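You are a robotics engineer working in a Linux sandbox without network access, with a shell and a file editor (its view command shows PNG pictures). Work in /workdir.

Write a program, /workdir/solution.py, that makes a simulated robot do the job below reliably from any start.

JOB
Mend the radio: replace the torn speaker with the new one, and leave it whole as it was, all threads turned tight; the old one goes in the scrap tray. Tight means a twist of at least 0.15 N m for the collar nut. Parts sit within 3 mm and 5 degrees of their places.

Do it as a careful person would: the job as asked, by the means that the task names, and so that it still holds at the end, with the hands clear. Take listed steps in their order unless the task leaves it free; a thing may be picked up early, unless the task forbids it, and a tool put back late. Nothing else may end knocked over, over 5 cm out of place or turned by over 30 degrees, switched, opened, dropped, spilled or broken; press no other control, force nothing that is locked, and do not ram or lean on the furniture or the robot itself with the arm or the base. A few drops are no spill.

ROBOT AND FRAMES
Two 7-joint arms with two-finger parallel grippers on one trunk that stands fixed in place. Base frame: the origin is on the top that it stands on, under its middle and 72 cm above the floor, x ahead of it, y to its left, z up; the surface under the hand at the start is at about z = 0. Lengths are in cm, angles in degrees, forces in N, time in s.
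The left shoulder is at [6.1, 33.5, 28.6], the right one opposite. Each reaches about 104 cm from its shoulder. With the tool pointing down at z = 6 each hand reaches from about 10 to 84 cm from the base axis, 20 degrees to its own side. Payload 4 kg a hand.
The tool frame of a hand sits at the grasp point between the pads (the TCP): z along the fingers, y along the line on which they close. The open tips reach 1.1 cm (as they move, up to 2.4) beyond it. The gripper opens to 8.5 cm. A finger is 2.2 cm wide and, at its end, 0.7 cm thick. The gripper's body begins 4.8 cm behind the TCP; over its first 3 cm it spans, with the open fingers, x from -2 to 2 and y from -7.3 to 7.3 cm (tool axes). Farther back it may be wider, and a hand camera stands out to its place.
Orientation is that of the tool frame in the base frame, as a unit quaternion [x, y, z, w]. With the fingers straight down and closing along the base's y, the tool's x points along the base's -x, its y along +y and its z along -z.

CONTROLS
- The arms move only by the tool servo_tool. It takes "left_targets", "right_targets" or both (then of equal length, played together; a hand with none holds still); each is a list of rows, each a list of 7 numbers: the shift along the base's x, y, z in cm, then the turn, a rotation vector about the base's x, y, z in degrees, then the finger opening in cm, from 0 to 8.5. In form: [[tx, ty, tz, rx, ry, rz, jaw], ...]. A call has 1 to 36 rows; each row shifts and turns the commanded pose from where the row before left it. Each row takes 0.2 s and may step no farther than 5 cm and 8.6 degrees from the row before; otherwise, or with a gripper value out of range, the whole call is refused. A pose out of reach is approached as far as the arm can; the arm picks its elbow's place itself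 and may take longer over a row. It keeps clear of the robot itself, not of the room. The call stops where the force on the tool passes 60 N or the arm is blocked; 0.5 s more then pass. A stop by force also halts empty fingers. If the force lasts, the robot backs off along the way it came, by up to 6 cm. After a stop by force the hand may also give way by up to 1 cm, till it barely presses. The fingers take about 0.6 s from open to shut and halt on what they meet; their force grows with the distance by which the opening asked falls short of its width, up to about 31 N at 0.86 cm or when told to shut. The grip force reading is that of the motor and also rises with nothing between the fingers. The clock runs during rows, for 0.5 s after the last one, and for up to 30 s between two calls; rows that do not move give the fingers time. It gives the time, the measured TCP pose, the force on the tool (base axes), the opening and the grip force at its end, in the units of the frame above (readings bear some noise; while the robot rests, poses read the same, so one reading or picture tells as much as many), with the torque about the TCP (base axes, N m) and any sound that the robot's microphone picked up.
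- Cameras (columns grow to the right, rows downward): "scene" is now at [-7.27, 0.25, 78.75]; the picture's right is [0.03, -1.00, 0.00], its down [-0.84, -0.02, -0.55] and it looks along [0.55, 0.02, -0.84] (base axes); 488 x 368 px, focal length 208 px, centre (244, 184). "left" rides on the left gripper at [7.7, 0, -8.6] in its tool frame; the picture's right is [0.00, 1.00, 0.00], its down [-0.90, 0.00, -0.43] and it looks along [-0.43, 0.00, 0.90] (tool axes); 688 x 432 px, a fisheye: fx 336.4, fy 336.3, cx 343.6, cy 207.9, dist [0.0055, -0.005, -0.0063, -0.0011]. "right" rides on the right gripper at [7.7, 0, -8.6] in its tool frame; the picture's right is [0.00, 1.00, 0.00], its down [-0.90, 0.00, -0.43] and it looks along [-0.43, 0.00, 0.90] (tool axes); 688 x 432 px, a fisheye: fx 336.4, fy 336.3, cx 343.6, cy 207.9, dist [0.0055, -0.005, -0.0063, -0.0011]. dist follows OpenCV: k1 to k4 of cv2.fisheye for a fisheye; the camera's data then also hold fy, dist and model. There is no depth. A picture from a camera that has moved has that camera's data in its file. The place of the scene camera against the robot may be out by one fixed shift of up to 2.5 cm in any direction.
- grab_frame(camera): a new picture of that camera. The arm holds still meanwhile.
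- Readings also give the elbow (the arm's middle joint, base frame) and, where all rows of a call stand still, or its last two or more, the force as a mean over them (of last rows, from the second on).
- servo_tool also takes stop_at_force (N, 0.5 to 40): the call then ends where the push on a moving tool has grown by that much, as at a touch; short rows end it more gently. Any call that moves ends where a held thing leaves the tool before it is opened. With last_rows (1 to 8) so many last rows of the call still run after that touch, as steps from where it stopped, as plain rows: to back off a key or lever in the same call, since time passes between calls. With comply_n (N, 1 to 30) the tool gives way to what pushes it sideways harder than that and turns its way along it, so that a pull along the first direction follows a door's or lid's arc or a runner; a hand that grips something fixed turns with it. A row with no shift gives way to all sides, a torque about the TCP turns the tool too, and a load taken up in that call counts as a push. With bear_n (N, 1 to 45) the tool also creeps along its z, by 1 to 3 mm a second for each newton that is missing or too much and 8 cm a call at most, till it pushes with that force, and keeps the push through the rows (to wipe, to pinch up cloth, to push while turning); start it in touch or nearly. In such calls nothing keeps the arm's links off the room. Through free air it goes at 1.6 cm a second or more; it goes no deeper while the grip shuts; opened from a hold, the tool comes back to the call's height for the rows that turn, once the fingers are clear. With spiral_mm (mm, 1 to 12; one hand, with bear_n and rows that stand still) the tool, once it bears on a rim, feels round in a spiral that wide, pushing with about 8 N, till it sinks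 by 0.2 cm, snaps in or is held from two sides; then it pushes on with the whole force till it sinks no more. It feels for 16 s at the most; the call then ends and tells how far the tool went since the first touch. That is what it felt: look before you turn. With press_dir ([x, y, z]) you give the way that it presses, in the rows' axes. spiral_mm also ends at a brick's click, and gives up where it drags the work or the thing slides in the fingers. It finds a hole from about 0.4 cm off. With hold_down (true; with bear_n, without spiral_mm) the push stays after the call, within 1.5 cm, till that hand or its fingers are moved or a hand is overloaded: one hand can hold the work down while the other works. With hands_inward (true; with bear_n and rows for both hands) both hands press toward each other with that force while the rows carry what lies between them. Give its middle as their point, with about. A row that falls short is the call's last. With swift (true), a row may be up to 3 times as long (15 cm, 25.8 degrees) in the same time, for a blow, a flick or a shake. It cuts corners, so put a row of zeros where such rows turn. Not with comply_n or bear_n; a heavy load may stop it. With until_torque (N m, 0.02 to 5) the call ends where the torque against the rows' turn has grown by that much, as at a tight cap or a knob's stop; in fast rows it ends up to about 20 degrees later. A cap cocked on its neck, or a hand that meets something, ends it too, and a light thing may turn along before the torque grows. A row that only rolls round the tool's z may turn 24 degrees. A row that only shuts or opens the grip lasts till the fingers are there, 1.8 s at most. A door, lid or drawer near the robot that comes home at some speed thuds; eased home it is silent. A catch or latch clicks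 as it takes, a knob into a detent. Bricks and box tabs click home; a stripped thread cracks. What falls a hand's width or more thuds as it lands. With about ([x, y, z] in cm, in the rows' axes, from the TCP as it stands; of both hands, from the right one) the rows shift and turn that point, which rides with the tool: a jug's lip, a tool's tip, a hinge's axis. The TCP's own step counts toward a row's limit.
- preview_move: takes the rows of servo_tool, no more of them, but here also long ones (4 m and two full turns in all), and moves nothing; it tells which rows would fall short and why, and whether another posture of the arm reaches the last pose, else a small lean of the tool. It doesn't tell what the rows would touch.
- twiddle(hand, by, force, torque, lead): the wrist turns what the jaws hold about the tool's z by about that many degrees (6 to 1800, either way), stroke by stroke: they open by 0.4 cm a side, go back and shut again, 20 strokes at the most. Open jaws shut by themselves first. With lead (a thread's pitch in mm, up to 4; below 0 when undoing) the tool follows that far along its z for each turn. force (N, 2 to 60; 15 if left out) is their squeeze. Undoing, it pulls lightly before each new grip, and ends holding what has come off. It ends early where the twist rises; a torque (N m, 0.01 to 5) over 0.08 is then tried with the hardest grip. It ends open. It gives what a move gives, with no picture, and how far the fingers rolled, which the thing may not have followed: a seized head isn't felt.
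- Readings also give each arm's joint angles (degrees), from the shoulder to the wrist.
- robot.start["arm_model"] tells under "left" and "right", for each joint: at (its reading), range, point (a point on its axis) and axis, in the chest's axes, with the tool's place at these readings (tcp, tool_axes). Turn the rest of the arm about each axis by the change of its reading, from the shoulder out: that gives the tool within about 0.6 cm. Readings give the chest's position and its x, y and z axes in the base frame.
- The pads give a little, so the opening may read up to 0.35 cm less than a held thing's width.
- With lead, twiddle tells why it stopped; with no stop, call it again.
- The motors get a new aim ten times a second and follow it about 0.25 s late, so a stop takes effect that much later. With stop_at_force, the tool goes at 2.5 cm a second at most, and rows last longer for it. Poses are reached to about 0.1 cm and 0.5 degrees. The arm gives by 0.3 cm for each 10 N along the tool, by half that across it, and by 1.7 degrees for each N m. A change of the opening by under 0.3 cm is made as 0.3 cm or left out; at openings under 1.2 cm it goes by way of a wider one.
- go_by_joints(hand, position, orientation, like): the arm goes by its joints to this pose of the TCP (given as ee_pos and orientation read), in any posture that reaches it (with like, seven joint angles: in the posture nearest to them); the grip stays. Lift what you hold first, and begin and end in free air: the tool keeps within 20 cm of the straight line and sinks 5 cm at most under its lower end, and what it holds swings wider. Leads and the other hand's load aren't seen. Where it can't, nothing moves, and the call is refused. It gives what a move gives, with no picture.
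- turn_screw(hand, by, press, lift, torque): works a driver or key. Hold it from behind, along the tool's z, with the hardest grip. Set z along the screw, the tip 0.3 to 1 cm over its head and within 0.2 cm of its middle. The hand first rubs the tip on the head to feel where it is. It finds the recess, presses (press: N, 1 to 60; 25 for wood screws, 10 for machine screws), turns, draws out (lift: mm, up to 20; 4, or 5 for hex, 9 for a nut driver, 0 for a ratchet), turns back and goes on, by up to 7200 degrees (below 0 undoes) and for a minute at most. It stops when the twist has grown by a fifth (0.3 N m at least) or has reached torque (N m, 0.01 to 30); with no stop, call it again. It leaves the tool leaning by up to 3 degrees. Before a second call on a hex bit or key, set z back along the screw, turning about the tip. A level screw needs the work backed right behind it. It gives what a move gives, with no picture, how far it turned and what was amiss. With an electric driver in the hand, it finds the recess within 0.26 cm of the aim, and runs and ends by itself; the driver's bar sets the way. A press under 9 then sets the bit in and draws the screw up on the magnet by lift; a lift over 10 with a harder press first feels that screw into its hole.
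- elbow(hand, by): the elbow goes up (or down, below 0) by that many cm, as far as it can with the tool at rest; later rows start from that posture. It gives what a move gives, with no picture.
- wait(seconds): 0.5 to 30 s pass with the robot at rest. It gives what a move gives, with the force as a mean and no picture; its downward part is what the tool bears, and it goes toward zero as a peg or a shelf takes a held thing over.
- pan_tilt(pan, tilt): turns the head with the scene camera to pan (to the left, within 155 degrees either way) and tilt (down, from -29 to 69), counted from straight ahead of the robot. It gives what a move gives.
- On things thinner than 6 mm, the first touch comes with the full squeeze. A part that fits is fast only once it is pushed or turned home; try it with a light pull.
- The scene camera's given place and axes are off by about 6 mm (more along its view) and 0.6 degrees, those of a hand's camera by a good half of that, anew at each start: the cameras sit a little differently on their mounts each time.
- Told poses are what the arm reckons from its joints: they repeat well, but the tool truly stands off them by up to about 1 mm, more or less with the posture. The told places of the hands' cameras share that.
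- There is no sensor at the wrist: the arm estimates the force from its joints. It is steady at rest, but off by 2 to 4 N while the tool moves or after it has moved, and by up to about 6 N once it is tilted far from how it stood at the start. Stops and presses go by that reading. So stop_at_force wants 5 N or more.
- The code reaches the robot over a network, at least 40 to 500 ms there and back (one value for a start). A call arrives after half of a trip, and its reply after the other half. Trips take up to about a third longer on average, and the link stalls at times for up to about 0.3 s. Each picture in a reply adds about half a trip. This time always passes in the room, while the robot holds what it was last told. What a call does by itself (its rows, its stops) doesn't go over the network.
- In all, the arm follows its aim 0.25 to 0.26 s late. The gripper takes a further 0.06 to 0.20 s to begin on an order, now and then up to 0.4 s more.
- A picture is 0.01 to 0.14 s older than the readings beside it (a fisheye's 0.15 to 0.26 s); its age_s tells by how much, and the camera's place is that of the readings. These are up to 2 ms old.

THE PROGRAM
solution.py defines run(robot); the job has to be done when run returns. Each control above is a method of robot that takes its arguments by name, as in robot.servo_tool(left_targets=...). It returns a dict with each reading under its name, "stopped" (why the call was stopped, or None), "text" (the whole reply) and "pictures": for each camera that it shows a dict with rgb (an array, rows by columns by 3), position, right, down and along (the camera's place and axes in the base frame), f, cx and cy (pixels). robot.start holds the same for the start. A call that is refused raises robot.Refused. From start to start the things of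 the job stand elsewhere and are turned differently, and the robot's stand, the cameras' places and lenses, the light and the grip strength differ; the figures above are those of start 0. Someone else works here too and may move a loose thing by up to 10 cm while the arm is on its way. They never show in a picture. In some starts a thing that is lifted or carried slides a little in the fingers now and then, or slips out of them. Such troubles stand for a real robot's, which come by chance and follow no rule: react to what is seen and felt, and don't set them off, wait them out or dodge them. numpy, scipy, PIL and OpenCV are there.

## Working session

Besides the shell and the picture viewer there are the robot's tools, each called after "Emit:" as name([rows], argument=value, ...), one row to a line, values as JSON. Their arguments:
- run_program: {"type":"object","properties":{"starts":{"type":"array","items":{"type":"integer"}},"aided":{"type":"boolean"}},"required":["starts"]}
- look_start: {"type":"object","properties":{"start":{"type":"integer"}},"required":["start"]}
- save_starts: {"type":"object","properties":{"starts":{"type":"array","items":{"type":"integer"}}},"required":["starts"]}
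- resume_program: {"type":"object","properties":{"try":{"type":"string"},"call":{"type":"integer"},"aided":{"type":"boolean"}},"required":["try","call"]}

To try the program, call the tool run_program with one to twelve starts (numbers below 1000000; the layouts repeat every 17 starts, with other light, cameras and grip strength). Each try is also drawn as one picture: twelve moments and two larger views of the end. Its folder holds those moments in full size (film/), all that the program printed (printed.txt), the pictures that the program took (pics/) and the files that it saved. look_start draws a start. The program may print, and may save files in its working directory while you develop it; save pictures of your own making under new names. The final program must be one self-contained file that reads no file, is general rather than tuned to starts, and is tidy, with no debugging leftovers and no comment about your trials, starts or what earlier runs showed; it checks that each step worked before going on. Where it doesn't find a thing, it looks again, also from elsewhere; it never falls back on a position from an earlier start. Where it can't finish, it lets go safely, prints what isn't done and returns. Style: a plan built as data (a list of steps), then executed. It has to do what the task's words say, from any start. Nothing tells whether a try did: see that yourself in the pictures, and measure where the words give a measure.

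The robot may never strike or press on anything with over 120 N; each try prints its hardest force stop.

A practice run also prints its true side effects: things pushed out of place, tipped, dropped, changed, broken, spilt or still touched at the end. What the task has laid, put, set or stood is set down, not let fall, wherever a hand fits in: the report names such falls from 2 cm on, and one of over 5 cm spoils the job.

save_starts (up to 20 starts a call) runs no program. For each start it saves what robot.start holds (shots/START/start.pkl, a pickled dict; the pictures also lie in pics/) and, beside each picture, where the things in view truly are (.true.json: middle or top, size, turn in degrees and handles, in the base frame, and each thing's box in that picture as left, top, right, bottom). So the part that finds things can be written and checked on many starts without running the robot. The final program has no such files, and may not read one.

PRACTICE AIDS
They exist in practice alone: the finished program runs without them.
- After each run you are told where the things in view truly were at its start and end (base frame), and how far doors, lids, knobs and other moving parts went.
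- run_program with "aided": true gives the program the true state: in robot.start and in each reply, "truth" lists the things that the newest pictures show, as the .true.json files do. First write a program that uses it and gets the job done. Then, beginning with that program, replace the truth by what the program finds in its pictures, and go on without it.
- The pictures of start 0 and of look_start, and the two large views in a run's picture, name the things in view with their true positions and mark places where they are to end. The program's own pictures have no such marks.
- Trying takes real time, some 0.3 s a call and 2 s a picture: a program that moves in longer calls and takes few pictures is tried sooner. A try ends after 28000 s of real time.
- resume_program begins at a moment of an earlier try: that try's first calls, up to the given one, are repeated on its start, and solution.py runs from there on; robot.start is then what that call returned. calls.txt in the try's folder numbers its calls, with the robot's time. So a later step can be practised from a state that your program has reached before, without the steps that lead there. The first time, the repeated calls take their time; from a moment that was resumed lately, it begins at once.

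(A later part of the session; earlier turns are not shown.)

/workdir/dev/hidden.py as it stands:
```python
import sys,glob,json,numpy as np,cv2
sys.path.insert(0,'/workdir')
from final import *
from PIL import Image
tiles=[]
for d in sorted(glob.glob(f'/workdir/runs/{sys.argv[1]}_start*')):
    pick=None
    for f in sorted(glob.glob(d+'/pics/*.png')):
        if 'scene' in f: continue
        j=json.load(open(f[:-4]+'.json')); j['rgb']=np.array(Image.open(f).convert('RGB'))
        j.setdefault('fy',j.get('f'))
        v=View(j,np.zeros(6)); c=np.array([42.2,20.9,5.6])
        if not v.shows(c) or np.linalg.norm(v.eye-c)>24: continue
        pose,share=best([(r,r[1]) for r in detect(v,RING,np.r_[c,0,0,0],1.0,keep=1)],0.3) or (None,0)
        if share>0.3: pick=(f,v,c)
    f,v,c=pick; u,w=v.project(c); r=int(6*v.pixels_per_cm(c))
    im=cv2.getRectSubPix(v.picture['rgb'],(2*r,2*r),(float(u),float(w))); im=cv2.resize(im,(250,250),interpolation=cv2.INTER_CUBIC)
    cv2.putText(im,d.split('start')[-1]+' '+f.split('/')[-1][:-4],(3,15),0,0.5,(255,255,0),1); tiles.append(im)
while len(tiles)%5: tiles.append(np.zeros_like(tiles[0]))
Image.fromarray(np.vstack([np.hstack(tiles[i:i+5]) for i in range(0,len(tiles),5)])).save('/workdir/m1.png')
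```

Emit:
run_program(starts=[200,201,202,203,204,205,206,207,208,209,210,211], aided=false)

```text
start 200: the program ran to its end; ended at 1184 s after 528 calls; force stops 0; side effects: none; picture: runs/037_start200/film.png
truly, at the start (base frame, cm): new speaker middle [49.3, 35.2, 2.7], turned -4.0 degrees; radio front middle [42.0, 17.0, 6.5], turned -90.0 degrees; collar nut middle [39.4, 11.4, 6.8], turned -90.0 degrees; radio knob middle [39.4, 11.4, 8.6], turned -90.0 degrees; collar nut middle [44.6, 11.4, 6.8], turned -90.0 degrees; radio knob middle [44.6, 11.4, 8.6], turned -90.0 degrees; scrap tray top [46.5, -13.0, 1.6], turned -90.0 degrees; scrap tray middle [46.5, -13.0, 2.6], turned -90.0 degrees; radio case middle [42.4, 17.0, 5.1], turned -90.0 degrees; radio leaflet middle [66.5, 16.1, 13.3], turned -89.0 degrees; teal work mat middle [38.0, 17.0, 0.6], turned -90.0 degrees
truly, at the end (base frame, cm): radio front middle [42.3, 17.0, 6.5], turned -90.0 degrees; collar nut middle [39.7, 11.3, 6.8], turned 47.0 degrees; radio knob middle [39.7, 11.3, 8.6], turned -91.0 degrees; collar nut middle [44.9, 11.3, 6.8], turned 35.0 degrees; radio knob middle [44.9, 11.3, 8.6], turned -91.0 degrees; torn speaker middle [46.7, -13.0, 3.1], turned -90.0 degrees; scrap tray top [46.5, -13.0, 1.6], turned -90.0 degrees; scrap tray middle [46.5, -13.0, 2.6], turned -90.0 degrees; blue cloth middle [27.3, 66.9, 2.1], its own corners [[34.6, 75.7, 0.1], [23.8, 73.7, 0.1], [21.6, 57.8, 0.1], [39.1, 67.4, 1.5]], 22% lying open; glue tube middle [63.0, 45.0, 4.2], turned -90.0 degrees; paste jar middle [63.0, 54.0, 3.6], turned -90.0 degrees; radio case middle [42.6, 16.9, 5.1], turned -90.0 degrees; supplies mat middle [68.0, 49.5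, 0.6], turned -90.0 degrees; teal work mat middle [38.0, 17.0, 0.6], turned -90.0 degrees; contact spray can middle [73.5, 56.3, 6.2], turned -90.0 degrees; solder tube middle [73.5, 49.5, 4.7], turned -90.0 degrees
take off far nut: the far nut slipped out
The radio is mended.

start 201: the program ran to its end; ended at 1120 s after 540 calls; force stops 0; side effects: none; picture: runs/037_start201/film.png
truly, at the start (base frame, cm): new speaker middle [39.5, 36.7, 2.7], turned -78.0 degrees; radio front middle [42.0, 17.0, 6.5], turned -90.0 degrees; collar nut middle [39.4, 11.4, 6.8], turned -90.0 degrees; radio knob middle [39.4, 11.4, 8.6], turned -90.0 degrees; collar nut middle [44.6, 11.4, 6.8], turned -90.0 degrees; radio knob middle [44.6, 11.4, 8.6], turned -90.0 degrees; scrap tray top [46.5, -13.0, 1.6], turned -90.0 degrees; glue tube middle [63.0, 45.0, 4.2], turned -90.0 degrees; scrap tray middle [46.5, -13.0, 2.6], turned -90.0 degrees; radio case middle [42.4, 17.0, 5.1], turned -90.0 degrees; paste jar middle [63.0, 54.0, 3.6], turned -90.0 degrees; teal work mat middle [38.0, 17.0, 0.6], turned -90.0 degrees; radio leaflet middle [67.5, 17.0, 13.3], turned -90.0 degrees; supplies mat middle [68.0, 49.5, 0.6], turned -90.0 degrees; flux bottle middle [73.5, 42.7, 4.7], turned -90.0 degrees; solder tube middle [73.5, 49.5, 4.7], turned -90.0 degrees
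truly, at the end (base frame, cm): radio front middle [42.4, 16.9, 6.5], turned -90.0 degrees; collar nut middle [39.8, 11.3, 6.8], turned 34.0 degrees; radio knob middle [39.8, 11.3, 8.6], turned -90.0 degrees; collar nut middle [45.0, 11.3, 6.8], turned 46.0 degrees; radio knob middle [45.0, 11.3, 8.6], turned -91.0 degrees; torn speaker middle [46.7, -12.9, 3.1], turned -163.0 degrees; scrap tray top [46.5, -13.0, 1.6], turned -90.0 degrees; scrap tray middle [46.5, -13.0, 2.6], turned -90.0 degrees; blue cloth middle [27.3, 66.9, 2.1], its own corners [[34.6, 75.7, 0.1], [23.8, 73.7, 0.1], [21.6, 57.8, 0.1], [39.1, 67.4, 1.5]], 22% lying open; glue tube middle [63.0, 45.0, 4.2], turned -90.0 degrees; paste jar middle [63.0, 54.0, 3.6], turned -90.0 degrees; radio case middle [42.7, 16.9, 5.1], turned -90.0 degrees; supplies mat middle [68.0, 49.5, 0.6], turned -90.0 degrees; teal work mat middle [38.0, 17.0, 0.6], turned -90.0 degrees; contact spray can middle [73.5, 56.3, 6.2], turned -90.0 degrees; solder tube middle [73.5, 49.5, 4.7], turned -90.0 degrees
scrap torn speaker: the torn speaker slipped out
The radio is mended.

start 202: the program ran to its end; ended at 1054 s after 529 calls; force stops 0; side effects: none; picture: runs/037_start202/film.png
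truly, at the start (base frame, cm): new speaker middle [52.7, 31.6, 2.7], turned 48.0 degrees; radio front middle [42.0, 17.0, 6.5], turned -90.0 degrees; collar nut middle [39.4, 11.4, 6.8], turned -90.0 degrees; radio knob middle [39.4, 11.4, 8.6], turned -90.0 degrees; collar nut middle [44.6, 11.4, 6.8], turned -90.0 degrees; radio knob middle [44.6, 11.4, 8.6], turned -90.0 degrees; scrap tray top [46.5, -13.0, 1.6], turned -90.0 degrees; radio case middle [42.4, 17.0, 5.1], turned -90.0 degrees; teal work mat middle [38.0, 17.0, 0.6], turned -90.0 degrees; radio leaflet middle [67.5, 17.0, 13.3], turned -90.0 degrees; glue tube middle [63.0, 45.0, 4.2], turned -90.0 degrees; scrap tray middle [46.5, -13.0, 2.6], turned -90.0 degrees; paste jar middle [63.0, 54.0, 3.6], turned -90.0 degrees; flux bottle middle [73.5, 42.7, 4.7], turned -90.0 degrees; supplies mat middle [68.0, 49.5, 0.6], turned -90.0 degrees; solder tube middle [73.5, 49.5, 4.7], turned -90.0 degrees
truly, at the end (base frame, cm): radio front middle [42.2, 16.8, 6.5], turned -91.0 degrees; collar nut middle [39.4, 11.3, 6.8], turned 47.0 degrees; radio knob middle [39.4, 11.3, 8.6], turned -91.0 degrees; collar nut middle [44.6, 11.2, 6.8], turned 47.0 degrees; radio knob middle [44.6, 11.2, 8.6], turned -91.0 degrees; torn speaker middle [46.6, -13.2, 3.1], turned -90.0 degrees; scrap tray top [46.5, -13.0, 1.6], turned -90.0 degrees; scrap tray middle [46.5, -13.0, 2.6], turned -90.0 degrees; blue cloth middle [27.3, 66.9, 2.1], its own corners [[34.6, 75.7, 0.1], [23.8, 73.7, 0.1], [21.6, 57.8, 0.1], [39.1, 67.4, 1.5]], 22% lying open; glue tube middle [63.0, 45.0, 4.2], turned -90.0 degrees; paste jar middle [63.0, 54.0, 3.6], turned -90.0 degrees; radio case middle [42.5, 16.8, 5.1], turned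 -91.0 degrees; supplies mat middle [68.0, 49.5, 0.6], turned -90.0 degrees; teal work mat middle [38.0, 17.0, 0.6], turned -90.0 degrees; contact spray can middle [73.5, 56.3, 6.2], turned -90.0 degrees; solder tube middle [73.5, 49.5, 4.7], turned -90.0 degrees
put on ring: the fingers missed the ring
The radio is mended.

start 203: the program ran to its end; ended at 1127 s after 521 calls; force stops 0; side effects: none; picture: runs/037_start203/film.png
truly, at the start (base frame, cm): new speaker middle [52.3, 24.0, 2.7], turned -3.0 degrees; radio front middle [42.0, 17.0, 6.5], turned -90.0 degrees; collar nut middle [39.4, 11.4, 6.8], turned -90.0 degrees; radio knob middle [39.4, 11.4, 8.6], turned -90.0 degrees; collar nut middle [44.6, 11.4, 6.8], turned -90.0 degrees; radio knob middle [44.6, 11.4, 8.6], turned -90.0 degrees; scrap tray top [46.5, -13.0, 1.6], turned -90.0 degrees; scrap tray middle [46.5, -13.0, 2.6], turned -90.0 degrees; radio case middle [42.4, 17.0, 5.1], turned -90.0 degrees; teal work mat middle [38.0, 17.0, 0.6], turned -90.0 degrees; radio leaflet middle [67.5, 17.0, 13.3], turned -90.0 degrees; glue tube middle [63.0, 45.0, 4.2], turned -90.0 degrees; paste jar middle [63.0, 54.0, 3.6], turned -90.0 degrees; flux bottle middle [73.5, 42.7, 4.7], turned -90.0 degrees
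truly, at the end (base frame, cm): radio front middle [42.2, 16.9, 6.5], turned -91.0 degrees; collar nut middle [39.4, 11.4, 6.8], turned 55.0 degrees; radio knob middle [39.4, 11.4, 8.6], turned -91.0 degrees; collar nut middle [44.6, 11.3, 6.8], turned 44.0 degrees; radio knob middle [44.6, 11.3, 8.6], turned -91.0 degrees; torn speaker middle [46.7, -13.0, 3.1], turned -93.0 degrees; scrap tray top [46.5, -13.0, 1.6], turned -90.0 degrees; scrap tray middle [46.5, -13.0, 2.6], turned -90.0 degrees; blue cloth middle [27.3, 66.9, 2.1], its own corners [[34.6, 75.7, 0.1], [23.8, 73.7, 0.1], [21.6, 57.8, 0.1], [39.1, 67.4, 1.5]], 22% lying open; glue tube middle [63.0, 45.0, 4.2], turned -90.0 degrees; paste jar middle [63.0, 54.0, 3.6], turned -90.0 degrees; radio case middle [42.5, 16.9, 5.1], turned -91.0 degrees; supplies mat middle [68.0, 49.5, 0.6], turned -90.0 degrees; teal work mat middle [38.0, 17.0, 0.6], turned -90.0 degrees; contact spray can middle [73.5, 56.3, 6.2], turned -90.0 degrees; solder tube middle [73.5, 49.5, 4.7], turned -90.0 degrees
put on near nut: the fingers missed the near nut
The radio is mended.

start 204: the program ran to its end; ended at 1125 s after 505 calls; force stops 0; side effects: none; picture: runs/037_start204/film.png
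truly, at the start (base frame, cm): new speaker middle [40.8, 31.8, 2.7], turned -94.0 degrees; radio front middle [42.0, 17.0, 6.5], turned -90.0 degrees; collar nut middle [39.4, 11.4, 6.8], turned -90.0 degrees; radio knob middle [39.4, 11.4, 8.6], turned -90.0 degrees; collar nut middle [44.6, 11.4, 6.8], turned -90.0 degrees; radio knob middle [44.6, 11.4, 8.6], turned -90.0 degrees; scrap tray top [46.5, -13.0, 1.6], turned -90.0 degrees; glue tube middle [63.0, 45.0, 4.2], turned -90.0 degrees; paste jar middle [63.0, 54.0, 3.6], turned -90.0 degrees; supplies mat middle [68.0, 49.5, 0.6], turned -90.0 degrees; solder tube middle [73.5, 49.5, 4.7], turned -90.0 degrees; scrap tray middle [46.5, -13.0, 2.6], turned -90.0 degrees; contact spray can middle [73.5, 56.3, 6.2], turned -90.0 degrees; flux bottle middle [73.5, 42.7, 4.7], turned -90.0 degrees; radio case middle [42.4, 17.0, 5.1], turned -90.0 degrees; teal work mat middle [38.0, 17.0, 0.6], turned -90.0 degrees
truly, at the end (base frame, cm): radio front middle [42.4, 16.7, 6.5], turned -90.0 degrees; collar nut middle [39.7, 11.2, 6.8], turned 47.0 degrees; radio knob middle [39.7, 11.2, 8.6], turned -91.0 degrees; collar nut middle [44.9, 11.2, 6.8], turned 46.0 degrees; radio knob middle [44.9, 11.2, 8.6], turned -91.0 degrees; torn speaker middle [46.6, -13.2, 3.1], turned -90.0 degrees; scrap tray top [46.5, -13.0, 1.6], turned -90.0 degrees; scrap tray middle [46.5, -13.0, 2.6], turned -90.0 degrees; blue cloth middle [27.3, 66.9, 2.1], its own corners [[34.6, 75.7, 0.1], [23.8, 73.7, 0.1], [21.6, 57.8, 0.1], [39.1, 67.4, 1.5]], 22% lying open; glue tube middle [63.0, 45.0, 4.2], turned -90.0 degrees; paste jar middle [63.0, 54.0, 3.6], turned -90.0 degrees; radio case middle [42.6, 16.8, 5.1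], turned -90.0 degrees; supplies mat middle [68.0, 49.5, 0.6], turned -90.0 degrees; teal work mat middle [38.0, 17.0, 0.6], turned -90.0 degrees; contact spray can middle [73.5, 56.3, 6.2], turned -90.0 degrees; solder tube middle [73.5, 49.5, 4.7], turned -90.0 degrees
The radio is mended.

start 205: the program ran to its end; ended at 1194 s after 523 calls; force stops 0; side effects: none; picture: runs/037_start205/film.png
truly, at the start (base frame, cm): new speaker middle [53.4, 32.6, 2.7], turned -7.0 degrees; radio front middle [42.0, 17.0, 6.5], turned -90.0 degrees; collar nut middle [39.4, 11.4, 6.8], turned -90.0 degrees; radio knob middle [39.4, 11.4, 8.6], turned -90.0 degrees; collar nut middle [44.6, 11.4, 6.8], turned -90.0 degrees; radio knob middle [44.6, 11.4, 8.6], turned -90.0 degrees; scrap tray top [46.5, -13.0, 1.6], turned -90.0 degrees; scrap tray middle [46.5, -13.0, 2.6], turned -90.0 degrees; radio case middle [42.4, 17.0, 5.1], turned -90.0 degrees; teal work mat middle [38.0, 17.0, 0.6], turned -90.0 degrees; radio leaflet middle [67.5, 17.0, 13.3], turned -90.0 degrees; glue tube middle [63.0, 45.0, 4.2], turned -90.0 degrees; paste jar middle [63.0, 54.0, 3.6], turned -90.0 degrees
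truly, at the end (base frame, cm): radio front middle [42.1, 16.9, 6.5], turned -91.0 degrees; collar nut middle [39.4, 11.3, 6.8], turned 30.0 degrees; radio knob middle [39.4, 11.3, 8.6], turned -91.0 degrees; collar nut middle [44.6, 11.2, 6.8], turned 48.0 degrees; radio knob middle [44.6, 11.2, 8.6], turned -105.0 degrees; torn speaker middle [46.5, -13.0, 3.1], turned -91.0 degrees; scrap tray top [46.5, -13.0, 1.6], turned -90.0 degrees; scrap tray middle [46.5, -13.0, 2.6], turned -90.0 degrees; blue cloth middle [27.3, 66.9, 2.1], its own corners [[34.6, 75.7, 0.1], [23.8, 73.7, 0.1], [21.6, 57.8, 0.1], [39.1, 67.4, 1.5]], 22% lying open; glue tube middle [63.0, 45.0, 4.2], turned -90.0 degrees; paste jar middle [63.0, 54.0, 3.6], turned -90.0 degrees; radio case middle [42.5, 16.9, 5.1], turned -91.0 degrees; supplies mat middle [68.0, 49.5, 0.6], turned -90.0 degrees; teal work mat middle [38.0, 17.0, 0.6], turned -90.0 degrees; contact spray can middle [73.5, 56.3, 6.2], turned -90.0 degrees; solder tube middle [73.5, 49.5, 4.7], turned -90.0 degrees
put on far knob: the fingers missed the far knob
The radio is mended.

start 206: the program ran to its end; ended at 1132 s after 506 calls; force stops 0; side effects: none; picture: runs/037_start206/film.png
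truly, at the start (base frame, cm): new speaker middle [49.0, 34.2, 2.7], turned -61.0 degrees; radio front middle [42.0, 17.0, 6.5], turned -90.0 degrees; collar nut middle [39.4, 11.4, 6.8], turned -90.0 degrees; radio knob middle [39.4, 11.4, 8.6], turned -90.0 degrees; collar nut middle [44.6, 11.4, 6.8], turned -90.0 degrees; radio knob middle [44.6, 11.4, 8.6], turned -90.0 degrees; scrap tray top [46.5, -13.0, 1.6], turned -90.0 degrees; glue tube middle [63.0, 45.0, 4.2], turned -90.0 degrees; paste jar middle [63.0, 54.0, 3.6], turned -90.0 degrees; radio leaflet middle [66.4, 16.6, 13.3], turned -89.0 degrees; flux bottle middle [73.5, 42.7, 4.7], turned -90.0 degrees; supplies mat middle [68.0, 49.5, 0.6], turned -90.0 degrees; solder tube middle [73.5, 49.5, 4.7], turned -90.0 degrees; scrap tray middle [46.5, -13.0, 2.6], turned -90.0 degrees; radio case middle [42.4, 17.0, 5.1], turned -90.0 degrees; teal work mat middle [38.0, 17.0, 0.6], turned -90.0 degrees
truly, at the end (base frame, cm): radio front middle [42.3, 16.9, 6.5], turned -90.0 degrees; collar nut middle [39.7, 11.3, 6.8], turned 45.0 degrees; radio knob middle [39.7, 11.3, 8.6], turned -90.0 degrees; collar nut middle [44.9, 11.3, 6.8], turned 46.0 degrees; radio knob middle [44.9, 11.3, 8.6], turned -91.0 degrees; torn speaker middle [46.6, -13.0, 3.1], turned -90.0 degrees; scrap tray top [46.5, -13.0, 1.6], turned -90.0 degrees; scrap tray middle [46.5, -13.0, 2.6], turned -90.0 degrees; blue cloth middle [27.3, 66.9, 2.1], its own corners [[34.6, 75.7, 0.1], [23.8, 73.7, 0.1], [21.6, 57.8, 0.1], [39.1, 67.4, 1.5]], 22% lying open; glue tube middle [63.0, 45.0, 4.2], turned -90.0 degrees; paste jar middle [63.0, 54.0, 3.6], turned -90.0 degrees; radio case middle [42.6, 16.9, 5.1], turned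 -90.0 degrees; supplies mat middle [68.0, 49.5, 0.6], turned -90.0 degrees; teal work mat middle [38.0, 17.0, 0.6], turned -90.0 degrees; contact spray can middle [73.5, 56.3, 6.2], turned -90.0 degrees; solder tube middle [73.5, 49.5, 4.7], turned -90.0 degrees
The radio is mended.

start 207: the program ran to its end; ended at 1108 s after 534 calls; force stops 0; side effects: none; picture: runs/037_start207/film.png
truly, at the start (base frame, cm): new speaker middle [43.8, 33.5, 2.7], turned 16.0 degrees; radio front middle [42.0, 17.0, 6.5], turned -90.0 degrees; collar nut middle [39.4, 11.4, 6.8], turned -90.0 degrees; radio knob middle [39.4, 11.4, 8.6], turned -90.0 degrees; collar nut middle [44.6, 11.4, 6.8], turned -90.0 degrees; radio knob middle [44.6, 11.4, 8.6], turned -90.0 degrees; scrap tray top [46.5, -13.0, 1.6], turned -90.0 degrees; glue tube middle [63.0, 45.0, 4.2], turned -90.0 degrees; paste jar middle [63.0, 54.0, 3.6], turned -90.0 degrees; scrap tray middle [46.5, -13.0, 2.6], turned -90.0 degrees; radio case middle [42.4, 17.0, 5.1], turned -90.0 degrees; supplies mat middle [68.0, 49.5, 0.6], turned -90.0 degrees; solder tube middle [73.5, 49.5, 4.7], turned -90.0 degrees; flux bottle middle [73.5, 42.7, 4.7], turned -90.0 degrees; contact spray can middle [73.5, 56.3, 6.2], turned -90.0 degrees; teal work mat middle [38.0, 17.0, 0.6], turned -90.0 degrees
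truly, at the end (base frame, cm): radio front middle [42.2, 16.8, 6.5], turned -91.0 degrees; collar nut middle [39.4, 11.3, 6.8], turned 44.0 degrees; radio knob middle [39.4, 11.3, 8.6], turned -90.0 degrees; collar nut middle [44.6, 11.2, 6.8], turned 50.0 degrees; radio knob middle [44.6, 11.2, 8.6], turned -92.0 degrees; torn speaker middle [46.4, -13.1, 3.1], turned -90.0 degrees; scrap tray top [46.5, -13.0, 1.6], turned -90.0 degrees; scrap tray middle [46.5, -13.0, 2.6], turned -90.0 degrees; blue cloth middle [27.3, 66.9, 2.1], its own corners [[34.6, 75.7, 0.1], [23.8, 73.7, 0.1], [21.6, 57.8, 0.1], [39.1, 67.4, 1.5]], 22% lying open; glue tube middle [63.0, 45.0, 4.2], turned -90.0 degrees; paste jar middle [63.0, 54.0, 3.6], turned -90.0 degrees; radio case middle [42.5, 16.9, 5.1], turned -91.0 degrees; supplies mat middle [68.0, 49.5, 0.6], turned -90.0 degrees; teal work mat middle [38.0, 17.0, 0.6], turned -90.0 degrees; contact spray can middle [73.5, 56.3, 6.2], turned -90.0 degrees; solder tube middle [73.5, 49.5, 4.7], turned -90.0 degrees
put on new speaker: the fingers missed the new speaker
The radio is mended.

start 208: the program ran to its end; ended at 1100 s after 509 calls; force stops 0; side effects: none; picture: runs/037_start208/film.png
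truly, at the start (base frame, cm): new speaker middle [50.1, 34.4, 2.7], turned -135.0 degrees; radio front middle [42.0, 17.0, 6.5], turned -90.0 degrees; collar nut middle [39.4, 11.4, 6.8], turned -90.0 degrees; radio knob middle [39.4, 11.4, 8.6], turned -90.0 degrees; collar nut middle [44.6, 11.4, 6.8], turned -90.0 degrees; radio knob middle [44.6, 11.4, 8.6], turned -90.0 degrees; scrap tray top [46.5, -13.0, 1.6], turned -90.0 degrees; scrap tray middle [46.5, -13.0, 2.6], turned -90.0 degrees; glue tube middle [63.0, 45.0, 4.2], turned -90.0 degrees; radio case middle [42.4, 17.0, 5.1], turned -90.0 degrees; paste jar middle [63.0, 54.0, 3.6], turned -90.0 degrees; teal work mat middle [38.0, 17.0, 0.6], turned -90.0 degrees; supplies mat middle [68.0, 49.5, 0.6], turned -90.0 degrees; solder tube middle [73.5, 49.5, 4.7], turned -90.0 degrees; flux bottle middle [73.5, 42.7, 4.7], turned -90.0 degrees; blue cloth middle [27.3, 66.9, 2.1], its own corners [[34.6, 75.7, 0.1], [23.8, 73.7, 0.1], [21.6, 57.8, 0.1], [39.1, 67.4, 1.5]], 22% lying open
truly, at the end (base frame, cm): radio front middle [42.2, 16.7, 6.5], turned -91.0 degrees; collar nut middle [39.5, 11.2, 6.8], turned 47.0 degrees; radio knob middle [39.5, 11.2, 8.6], turned -90.0 degrees; collar nut middle [44.7, 11.1, 6.8], turned 47.0 degrees; radio knob middle [44.7, 11.1, 8.6], turned -91.0 degrees; torn speaker middle [46.5, -13.1, 3.1], turned -89.0 degrees; scrap tray top [46.5, -13.0, 1.6], turned -90.0 degrees; scrap tray middle [46.5, -13.0, 2.6], turned -90.0 degrees; blue cloth middle [27.3, 66.9, 2.1], its own corners [[34.6, 75.7, 0.1], [23.8, 73.7, 0.1], [21.6, 57.8, 0.1], [39.1, 67.4, 1.5]], 22% lying open; glue tube middle [63.0, 45.0, 4.2], turned -90.0 degrees; paste jar middle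 [63.0, 54.0, 3.6], turned -90.0 degrees; radio case middle [42.5, 16.7, 5.1], turned -91.0 degrees; supplies mat middle [68.0, 49.5, 0.6], turned -90.0 degrees; teal work mat middle [38.0, 17.0, 0.6], turned -90.0 degrees; contact spray can middle [73.5, 56.3, 6.2], turned -90.0 degrees; solder tube middle [73.5, 49.5, 4.7], turned -90.0 degrees
The radio is mended.

start 209: the program ran to its end; ended at 979 s after 507 calls; force stops 0; side effects: none; picture: runs/037_start209/film.png
truly, at the start (base frame, cm): new speaker middle [53.0, 17.0, 2.7], turned -57.0 degrees; radio front middle [42.0, 17.0, 6.5], turned -90.0 degrees; collar nut middle [39.4, 11.4, 6.8], turned -90.0 degrees; radio knob middle [39.4, 11.4, 8.6], turned -90.0 degrees; collar nut middle [44.6, 11.4, 6.8], turned -90.0 degrees; radio knob middle [44.6, 11.4, 8.6], turned -90.0 degrees; scrap tray top [46.5, -13.0, 1.6], turned -90.0 degrees; scrap tray middle [46.5, -13.0, 2.6], turned -90.0 degrees; glue tube middle [63.0, 45.0, 4.2], turned -90.0 degrees; paste jar middle [63.0, 54.0, 3.6], turned -90.0 degrees; radio case middle [42.4, 17.0, 5.1], turned -90.0 degrees; supplies mat middle [68.0, 49.5, 0.6], turned -90.0 degrees; flux bottle middle [73.5, 42.7, 4.7], turned -90.0 degrees; teal work mat middle [38.0, 17.0, 0.6], turned -90.0 degrees; solder tube middle [73.5, 49.5, 4.7], turned -90.0 degrees; contact spray can middle [73.5, 56.3, 6.2], turned -90.0 degrees
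truly, at the end (base frame, cm): radio front middle [42.4, 16.9, 6.5], turned -89.0 degrees; collar nut middle [39.9, 11.3, 6.8], turned 34.0 degrees; radio knob middle [39.9, 11.3, 8.6], turned -91.0 degrees; collar nut middle [45.1, 11.4, 6.8], turned 47.0 degrees; radio knob middle [45.1, 11.4, 8.6], turned -91.0 degrees; torn speaker middle [46.5, -13.0, 3.1], turned -90.0 degrees; scrap tray top [46.5, -13.0, 1.6], turned -90.0 degrees; scrap tray middle [46.5, -13.0, 2.6], turned -90.0 degrees; blue cloth middle [27.3, 66.9, 2.1], its own corners [[34.6, 75.7, 0.1], [23.8, 73.7, 0.1], [21.6, 57.8, 0.1], [39.1, 67.4, 1.5]], 22% lying open; glue tube middle [63.0, 45.0, 4.2], turned -90.0 degrees; paste jar middle [63.0, 54.0, 3.6], turned -90.0 degrees; radio case middle [42.8, 16.9, 5.1], turned -89.0 degrees; supplies mat middle [68.0, 49.5, 0.6], turned -90.0 degrees; teal work mat middle [38.1, 17.0, 0.6], turned -90.0 degrees; contact spray can middle [73.5, 56.3, 6.2], turned -90.0 degrees; solder tube middle [73.5, 49.5, 4.7], turned -90.0 degrees
The radio is mended.

start 210: the program ran to its end; ended at 1115 s after 532 calls; force stops 0; side effects: none; picture: runs/037_start210/film.png
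truly, at the start (base frame, cm): new speaker middle [38.0, 34.1, 2.7], turned -23.0 degrees; radio front middle [42.0, 17.0, 6.5], turned -90.0 degrees; collar nut middle [39.4, 11.4, 6.8], turned -90.0 degrees; radio knob middle [39.4, 11.4, 8.6], turned -90.0 degrees; collar nut middle [44.6, 11.4, 6.8], turned -90.0 degrees; radio knob middle [44.6, 11.4, 8.6], turned -90.0 degrees; scrap tray top [46.5, -13.0, 1.6], turned -90.0 degrees; glue tube middle [63.0, 45.0, 4.2], turned -90.0 degrees; paste jar middle [63.0, 54.0, 3.6], turned -90.0 degrees; scrap tray middle [46.5, -13.0, 2.6], turned -90.0 degrees; radio case middle [42.4, 17.0, 5.1], turned -90.0 degrees; teal work mat middle [38.0, 17.0, 0.6], turned -90.0 degrees; blue cloth middle [27.3, 66.9, 2.1], its own corners [[34.6, 75.7, 0.1], [23.8, 73.7, 0.1], [21.6, 57.8, 0.1], [39.1, 67.4, 1.5]], 22% lying open; supplies mat middle [68.0, 49.5, 0.6], turned -90.0 degrees; solder tube middle [73.5, 49.5, 4.7], turned -90.0 degrees; flux bottle middle [73.5, 42.7, 4.7], turned -90.0 degrees
truly, at the end (base frame, cm): radio front middle [42.3, 16.8, 6.5], turned -90.0 degrees; collar nut middle [39.7, 11.3, 6.8], turned 47.0 degrees; radio knob middle [39.7, 11.3, 8.6], turned -92.0 degrees; collar nut middle [44.9, 11.3, 6.8], turned 47.0 degrees; radio knob middle [44.9, 11.3, 8.6], turned -91.0 degrees; torn speaker middle [46.6, -13.0, 3.1], turned -90.0 degrees; scrap tray top [46.5, -13.0, 1.6], turned -90.0 degrees; scrap tray middle [46.5, -13.0, 2.6], turned -90.0 degrees; blue cloth middle [27.3, 66.9, 2.1], its own corners [[34.6, 75.7, 0.1], [23.8, 73.7, 0.1], [21.6, 57.8, 0.1], [39.1, 67.4, 1.5]], 22% lying open; glue tube middle [63.0, 45.0, 4.2], turned -90.0 degrees; paste jar middle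 [63.0, 54.0, 3.6], turned -90.0 degrees; radio case middle [42.6, 16.9, 5.1], turned -90.0 degrees; supplies mat middle [68.0, 49.5, 0.6], turned -90.0 degrees; teal work mat middle [38.0, 17.0, 0.6], turned -90.0 degrees; contact spray can middle [73.5, 56.3, 6.2], turned -90.0 degrees; solder tube middle [73.5, 49.5, 4.7], turned -90.0 degrees
put on new speaker: the new speaker slipped out
The radio is mended.

start 211: the program ran to its end; ended at 1054 s after 550 calls; force stops 0; side effects: none; picture: runs/037_start211/film.png
truly, at the start (base frame, cm): new speaker middle [44.5, 32.8, 2.7], turned -162.0 degrees; radio front middle [42.0, 17.0, 6.5], turned -90.0 degrees; collar nut middle [39.4, 11.4, 6.8], turned -90.0 degrees; radio knob middle [39.4, 11.4, 8.6], turned -90.0 degrees; collar nut middle [44.6, 11.4, 6.8], turned -90.0 degrees; radio knob middle [44.6, 11.4, 8.6], turned -90.0 degrees; scrap tray top [46.5, -13.0, 1.6], turned -90.0 degrees; glue tube middle [63.0, 45.0, 4.2], turned -90.0 degrees; paste jar middle [63.0, 54.0, 3.6], turned -90.0 degrees; scrap tray middle [46.5, -13.0, 2.6], turned -90.0 degrees; radio case middle [42.4, 17.0, 5.1], turned -90.0 degrees; teal work mat middle [38.0, 17.0, 0.6], turned -90.0 degrees; supplies mat middle [68.0, 49.5, 0.6], turned -90.0 degrees; blue cloth middle [27.3, 66.9, 2.1], its own corners [[34.6, 75.7, 0.1], [23.8, 73.7, 0.1], [21.6, 57.8, 0.1], [39.1, 67.4, 1.5]], 22% lying open; flux bottle middle [73.5, 42.7, 4.7], turned -90.0 degrees; solder tube middle [73.5, 49.5, 4.7], turned -90.0 degrees
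truly, at the end (base frame, cm): radio front middle [42.2, 17.0, 6.5], turned -90.0 degrees; collar nut middle [39.6, 11.4, 6.8], turned 32.0 degrees; radio knob middle [39.6, 11.4, 8.6], turned -92.0 degrees; collar nut middle [44.8, 11.4, 6.8], turned 47.0 degrees; radio knob middle [44.8, 11.4, 8.6], turned -91.0 degrees; torn speaker middle [46.6, -13.0, 3.1], turned -89.0 degrees; scrap tray top [46.5, -13.0, 1.6], turned -90.0 degrees; scrap tray middle [46.5, -13.0, 2.6], turned -90.0 degrees; blue cloth middle [27.3, 66.9, 2.1], its own corners [[34.6, 75.7, 0.1], [23.8, 73.7, 0.1], [21.6, 57.8, 0.1], [39.1, 67.4, 1.5]], 22% lying open; glue tube middle [63.0, 45.0, 4.2], turned -90.0 degrees; paste jar middle [63.0, 54.0, 3.6], turned -90.0 degrees; radio case middle [42.5, 17.0, 5.1], turned -90.0 degrees; supplies mat middle [68.0, 49.5, 0.6], turned -90.0 degrees; teal work mat middle [38.0, 17.0, 0.6], turned -90.0 degrees; contact spray can middle [73.5, 56.3, 6.2], turned -90.0 degrees; solder tube middle [73.5, 49.5, 4.7], turned -90.0 degrees
put on near nut: the near nut slipped out
The radio is mended.
```

```bash
cd /workdir && cmp solution.py runs/037_start200/solution.py && echo same && wc -l solution.py && python3 dev/hidden.py 037 && ls -la m1.png
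```

```text
same
1252 solution.py
-rw-r--r-- 1 agent agent 769055 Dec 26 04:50 m1.png
```

```bash
cd /workdir && grep -nE "open\(|np\.load|pickle|imwrite|truth|TODO|debug|start [0-9]|\.save\(" solution.py; python3 -m py_compile solution.py && echo compiled; sed -n 1,60p solution.py
```

```text
compiled
"""Mend the radio: take it apart, swap the torn speaker for the new one, and put it together again.

Lengths are in cm, angles in degrees. A pose is [x, y, z, yaw, pitch, roll] of the middle of a thing's top face.
"""
from functools import lru_cache

import cv2
import numpy as np
from scipy.optimize import least_squares
from scipy.spatial.transform import Rotation

X, Y, Z, YAW, PITCH, ROLL = range(6)
UP = np.array([0.0, 0.0, 1.0])


def turn(yaw, pitch=0.0, roll=0.0):
    return Rotation.from_euler("ZYX", [yaw, pitch, roll], degrees=True)


def wrap(angle, period=360.0):
    return (angle + period / 2) % period - period / 2


def point_of(pose, local):
    return pose[:3] + turn(*pose[3:]).apply(local)


def apart(a, b):
    """The level distance between places."""
    return np.linalg.norm(np.asarray(a)[..., :2] - np.asarray(b)[..., :2], axis=-1)


def pose_along(middle, axis, height):
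    """The pose of a round thing: its pitch is the lean of its axis, its yaw the way that it leans."""
    yaw, pitch = np.degrees([np.arctan2(axis[Y], axis[X]), np.arctan2(apart(axis, (0, 0)), axis[Z])])
    return np.r_[middle + axis * height / 2, yaw, pitch, 0]


def grid(centre, radius, step):
    ticks = np.arange(-radius, radius + step / 2, step)
    return np.asarray(centre)[:3] + np.stack(np.meshgrid(ticks, ticks, [0.0]), -1).reshape(-1, 3)


def cube(across, up):
    return np.mgrid[-across:across + 1, -across:across + 1, -up:up + 1].reshape(3, -1).T


# ---------------------------------------------------------------- what the things look like

def line(start, end, z=0.0, wall=0.0, count=8):
    """Edge points as rows [place, normal, height of the wall below]; the normal points to the right of the way."""
    start, end = np.array(start, float), np.array(end, float)
    places = start + np.outer((np.arange(count) + 0.5) / count, end - start)
    dx, dy = (end - start) / np.linalg.norm(end - start)
    return np.c_[places, np.tile([z, dy, -dx, 0.0, wall], (count, 1))]


def box(x0, x1, y0, y1, z=0.0, wall=0.0, step=1.0, hollow=False):
    corners = [(x0, y0), (x1, y0), (x1, y1), (x0, y1)][::-1 if hollow else 1]
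    sides = zip(corners, corners[1:] + corners[:1])
```

View /workdir/m1.png

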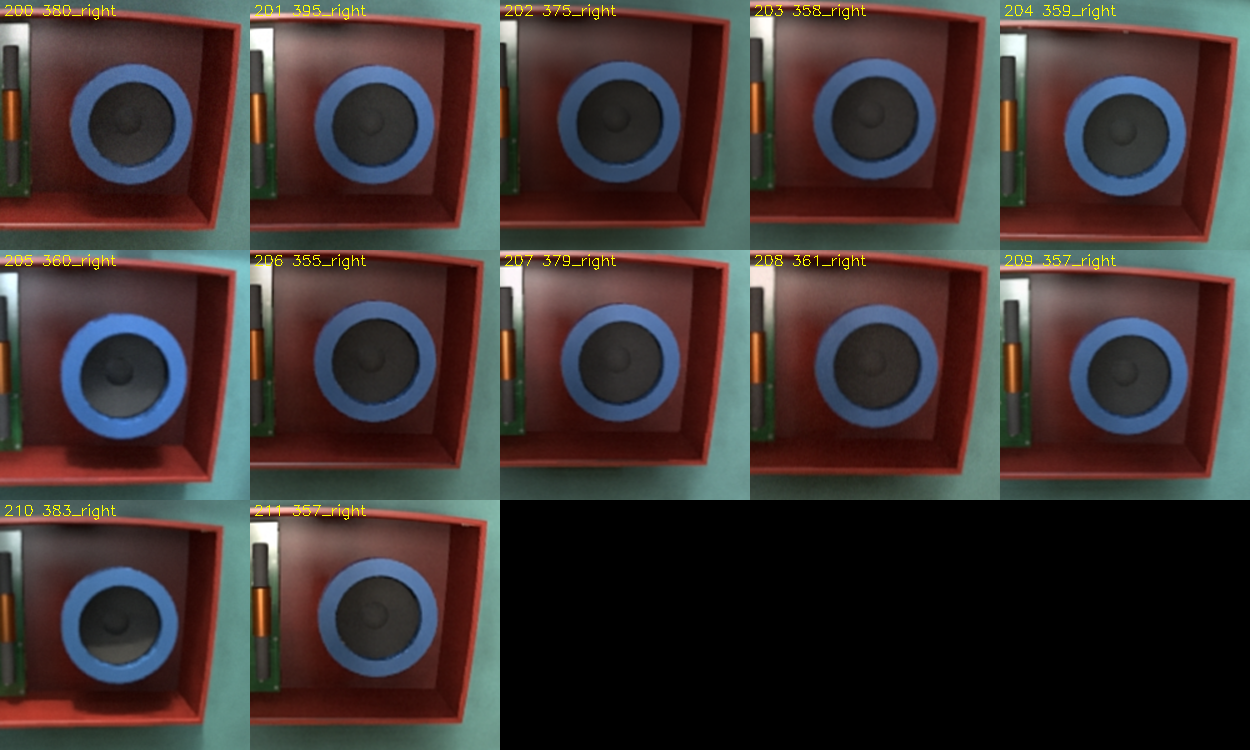

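```bash
cd /workdir && cat dev/hidden.py; for d in runs/037_*; do echo "== $d"; tail -n 6 $d/printed.txt; done
```

```text
import sys,glob,json,numpy as np,cv2
sys.path.insert(0,'/workdir')
from final import *
from PIL import Image
tiles=[]
for d in sorted(glob.glob(f'/workdir/runs/{sys.argv[1]}_start*')):
    pick=None
    for f in sorted(glob.glob(d+'/pics/*.png')):
        if 'scene' in f: continue
        j=json.load(open(f[:-4]+'.json')); j['rgb']=np.array(Image.open(f).convert('RGB'))
        j.setdefault('fy',j.get('f'))
        v=View(j,np.zeros(6)); c=np.array([42.2,20.9,5.6])
        if not v.shows(c) or np.linalg.norm(v.eye-c)>24: continue
        pose,share=best([(r,r[1]) for r in detect(v,RING,np.r_[c,0,0,0],1.0,keep=1)],0.3) or (None,0)
        if share>0.3: pick=(f,v,c)
    f,v,c=pick; u,w=v.project(c); r=int(6*v.pixels_per_cm(c))
    im=cv2.getRectSubPix(v.picture['rgb'],(2*r,2*r),(float(u),float(w))); im=cv2.resize(im,(250,250),interpolation=cv2.INTER_CUBIC)
    cv2.putText(im,d.split('start')[-1]+' '+f.split('/')[-1][:-4],(3,15),0,0.5,(255,255,0),1); tiles.append(im)
while len(tiles)%5: tiles.append(np.zeros_like(tiles[0]))
Image.fromarray(np.vstack([np.hstack(tiles[i:i+5]) for i in range(0,len(tiles),5)])).save('/workdir/m1.png')
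== runs/037_start200
take off far nut: the far nut slipped out
The radio is mended.
== runs/037_start201
scrap torn speaker: the torn speaker slipped out
The radio is mended.
== runs/037_start202
put on ring: the fingers missed the ring
The radio is mended.
== runs/037_start203
put on near nut: the fingers missed the near nut
The radio is mended.
== runs/037_start204
The radio is mended.
== runs/037_start205
put on far knob: the fingers missed the far knob
The radio is mended.
== runs/037_start206
The radio is mended.
== runs/037_start207
put on new speaker: the fingers missed the new speaker
The radio is mended.
== runs/037_start208
The radio is mended.
== runs/037_start209
The radio is mended.
== runs/037_start210
put on new speaker: the new speaker slipped out
The radio is mended.
== runs/037_start211
put on near nut: the near nut slipped out
The radio is mended.
```

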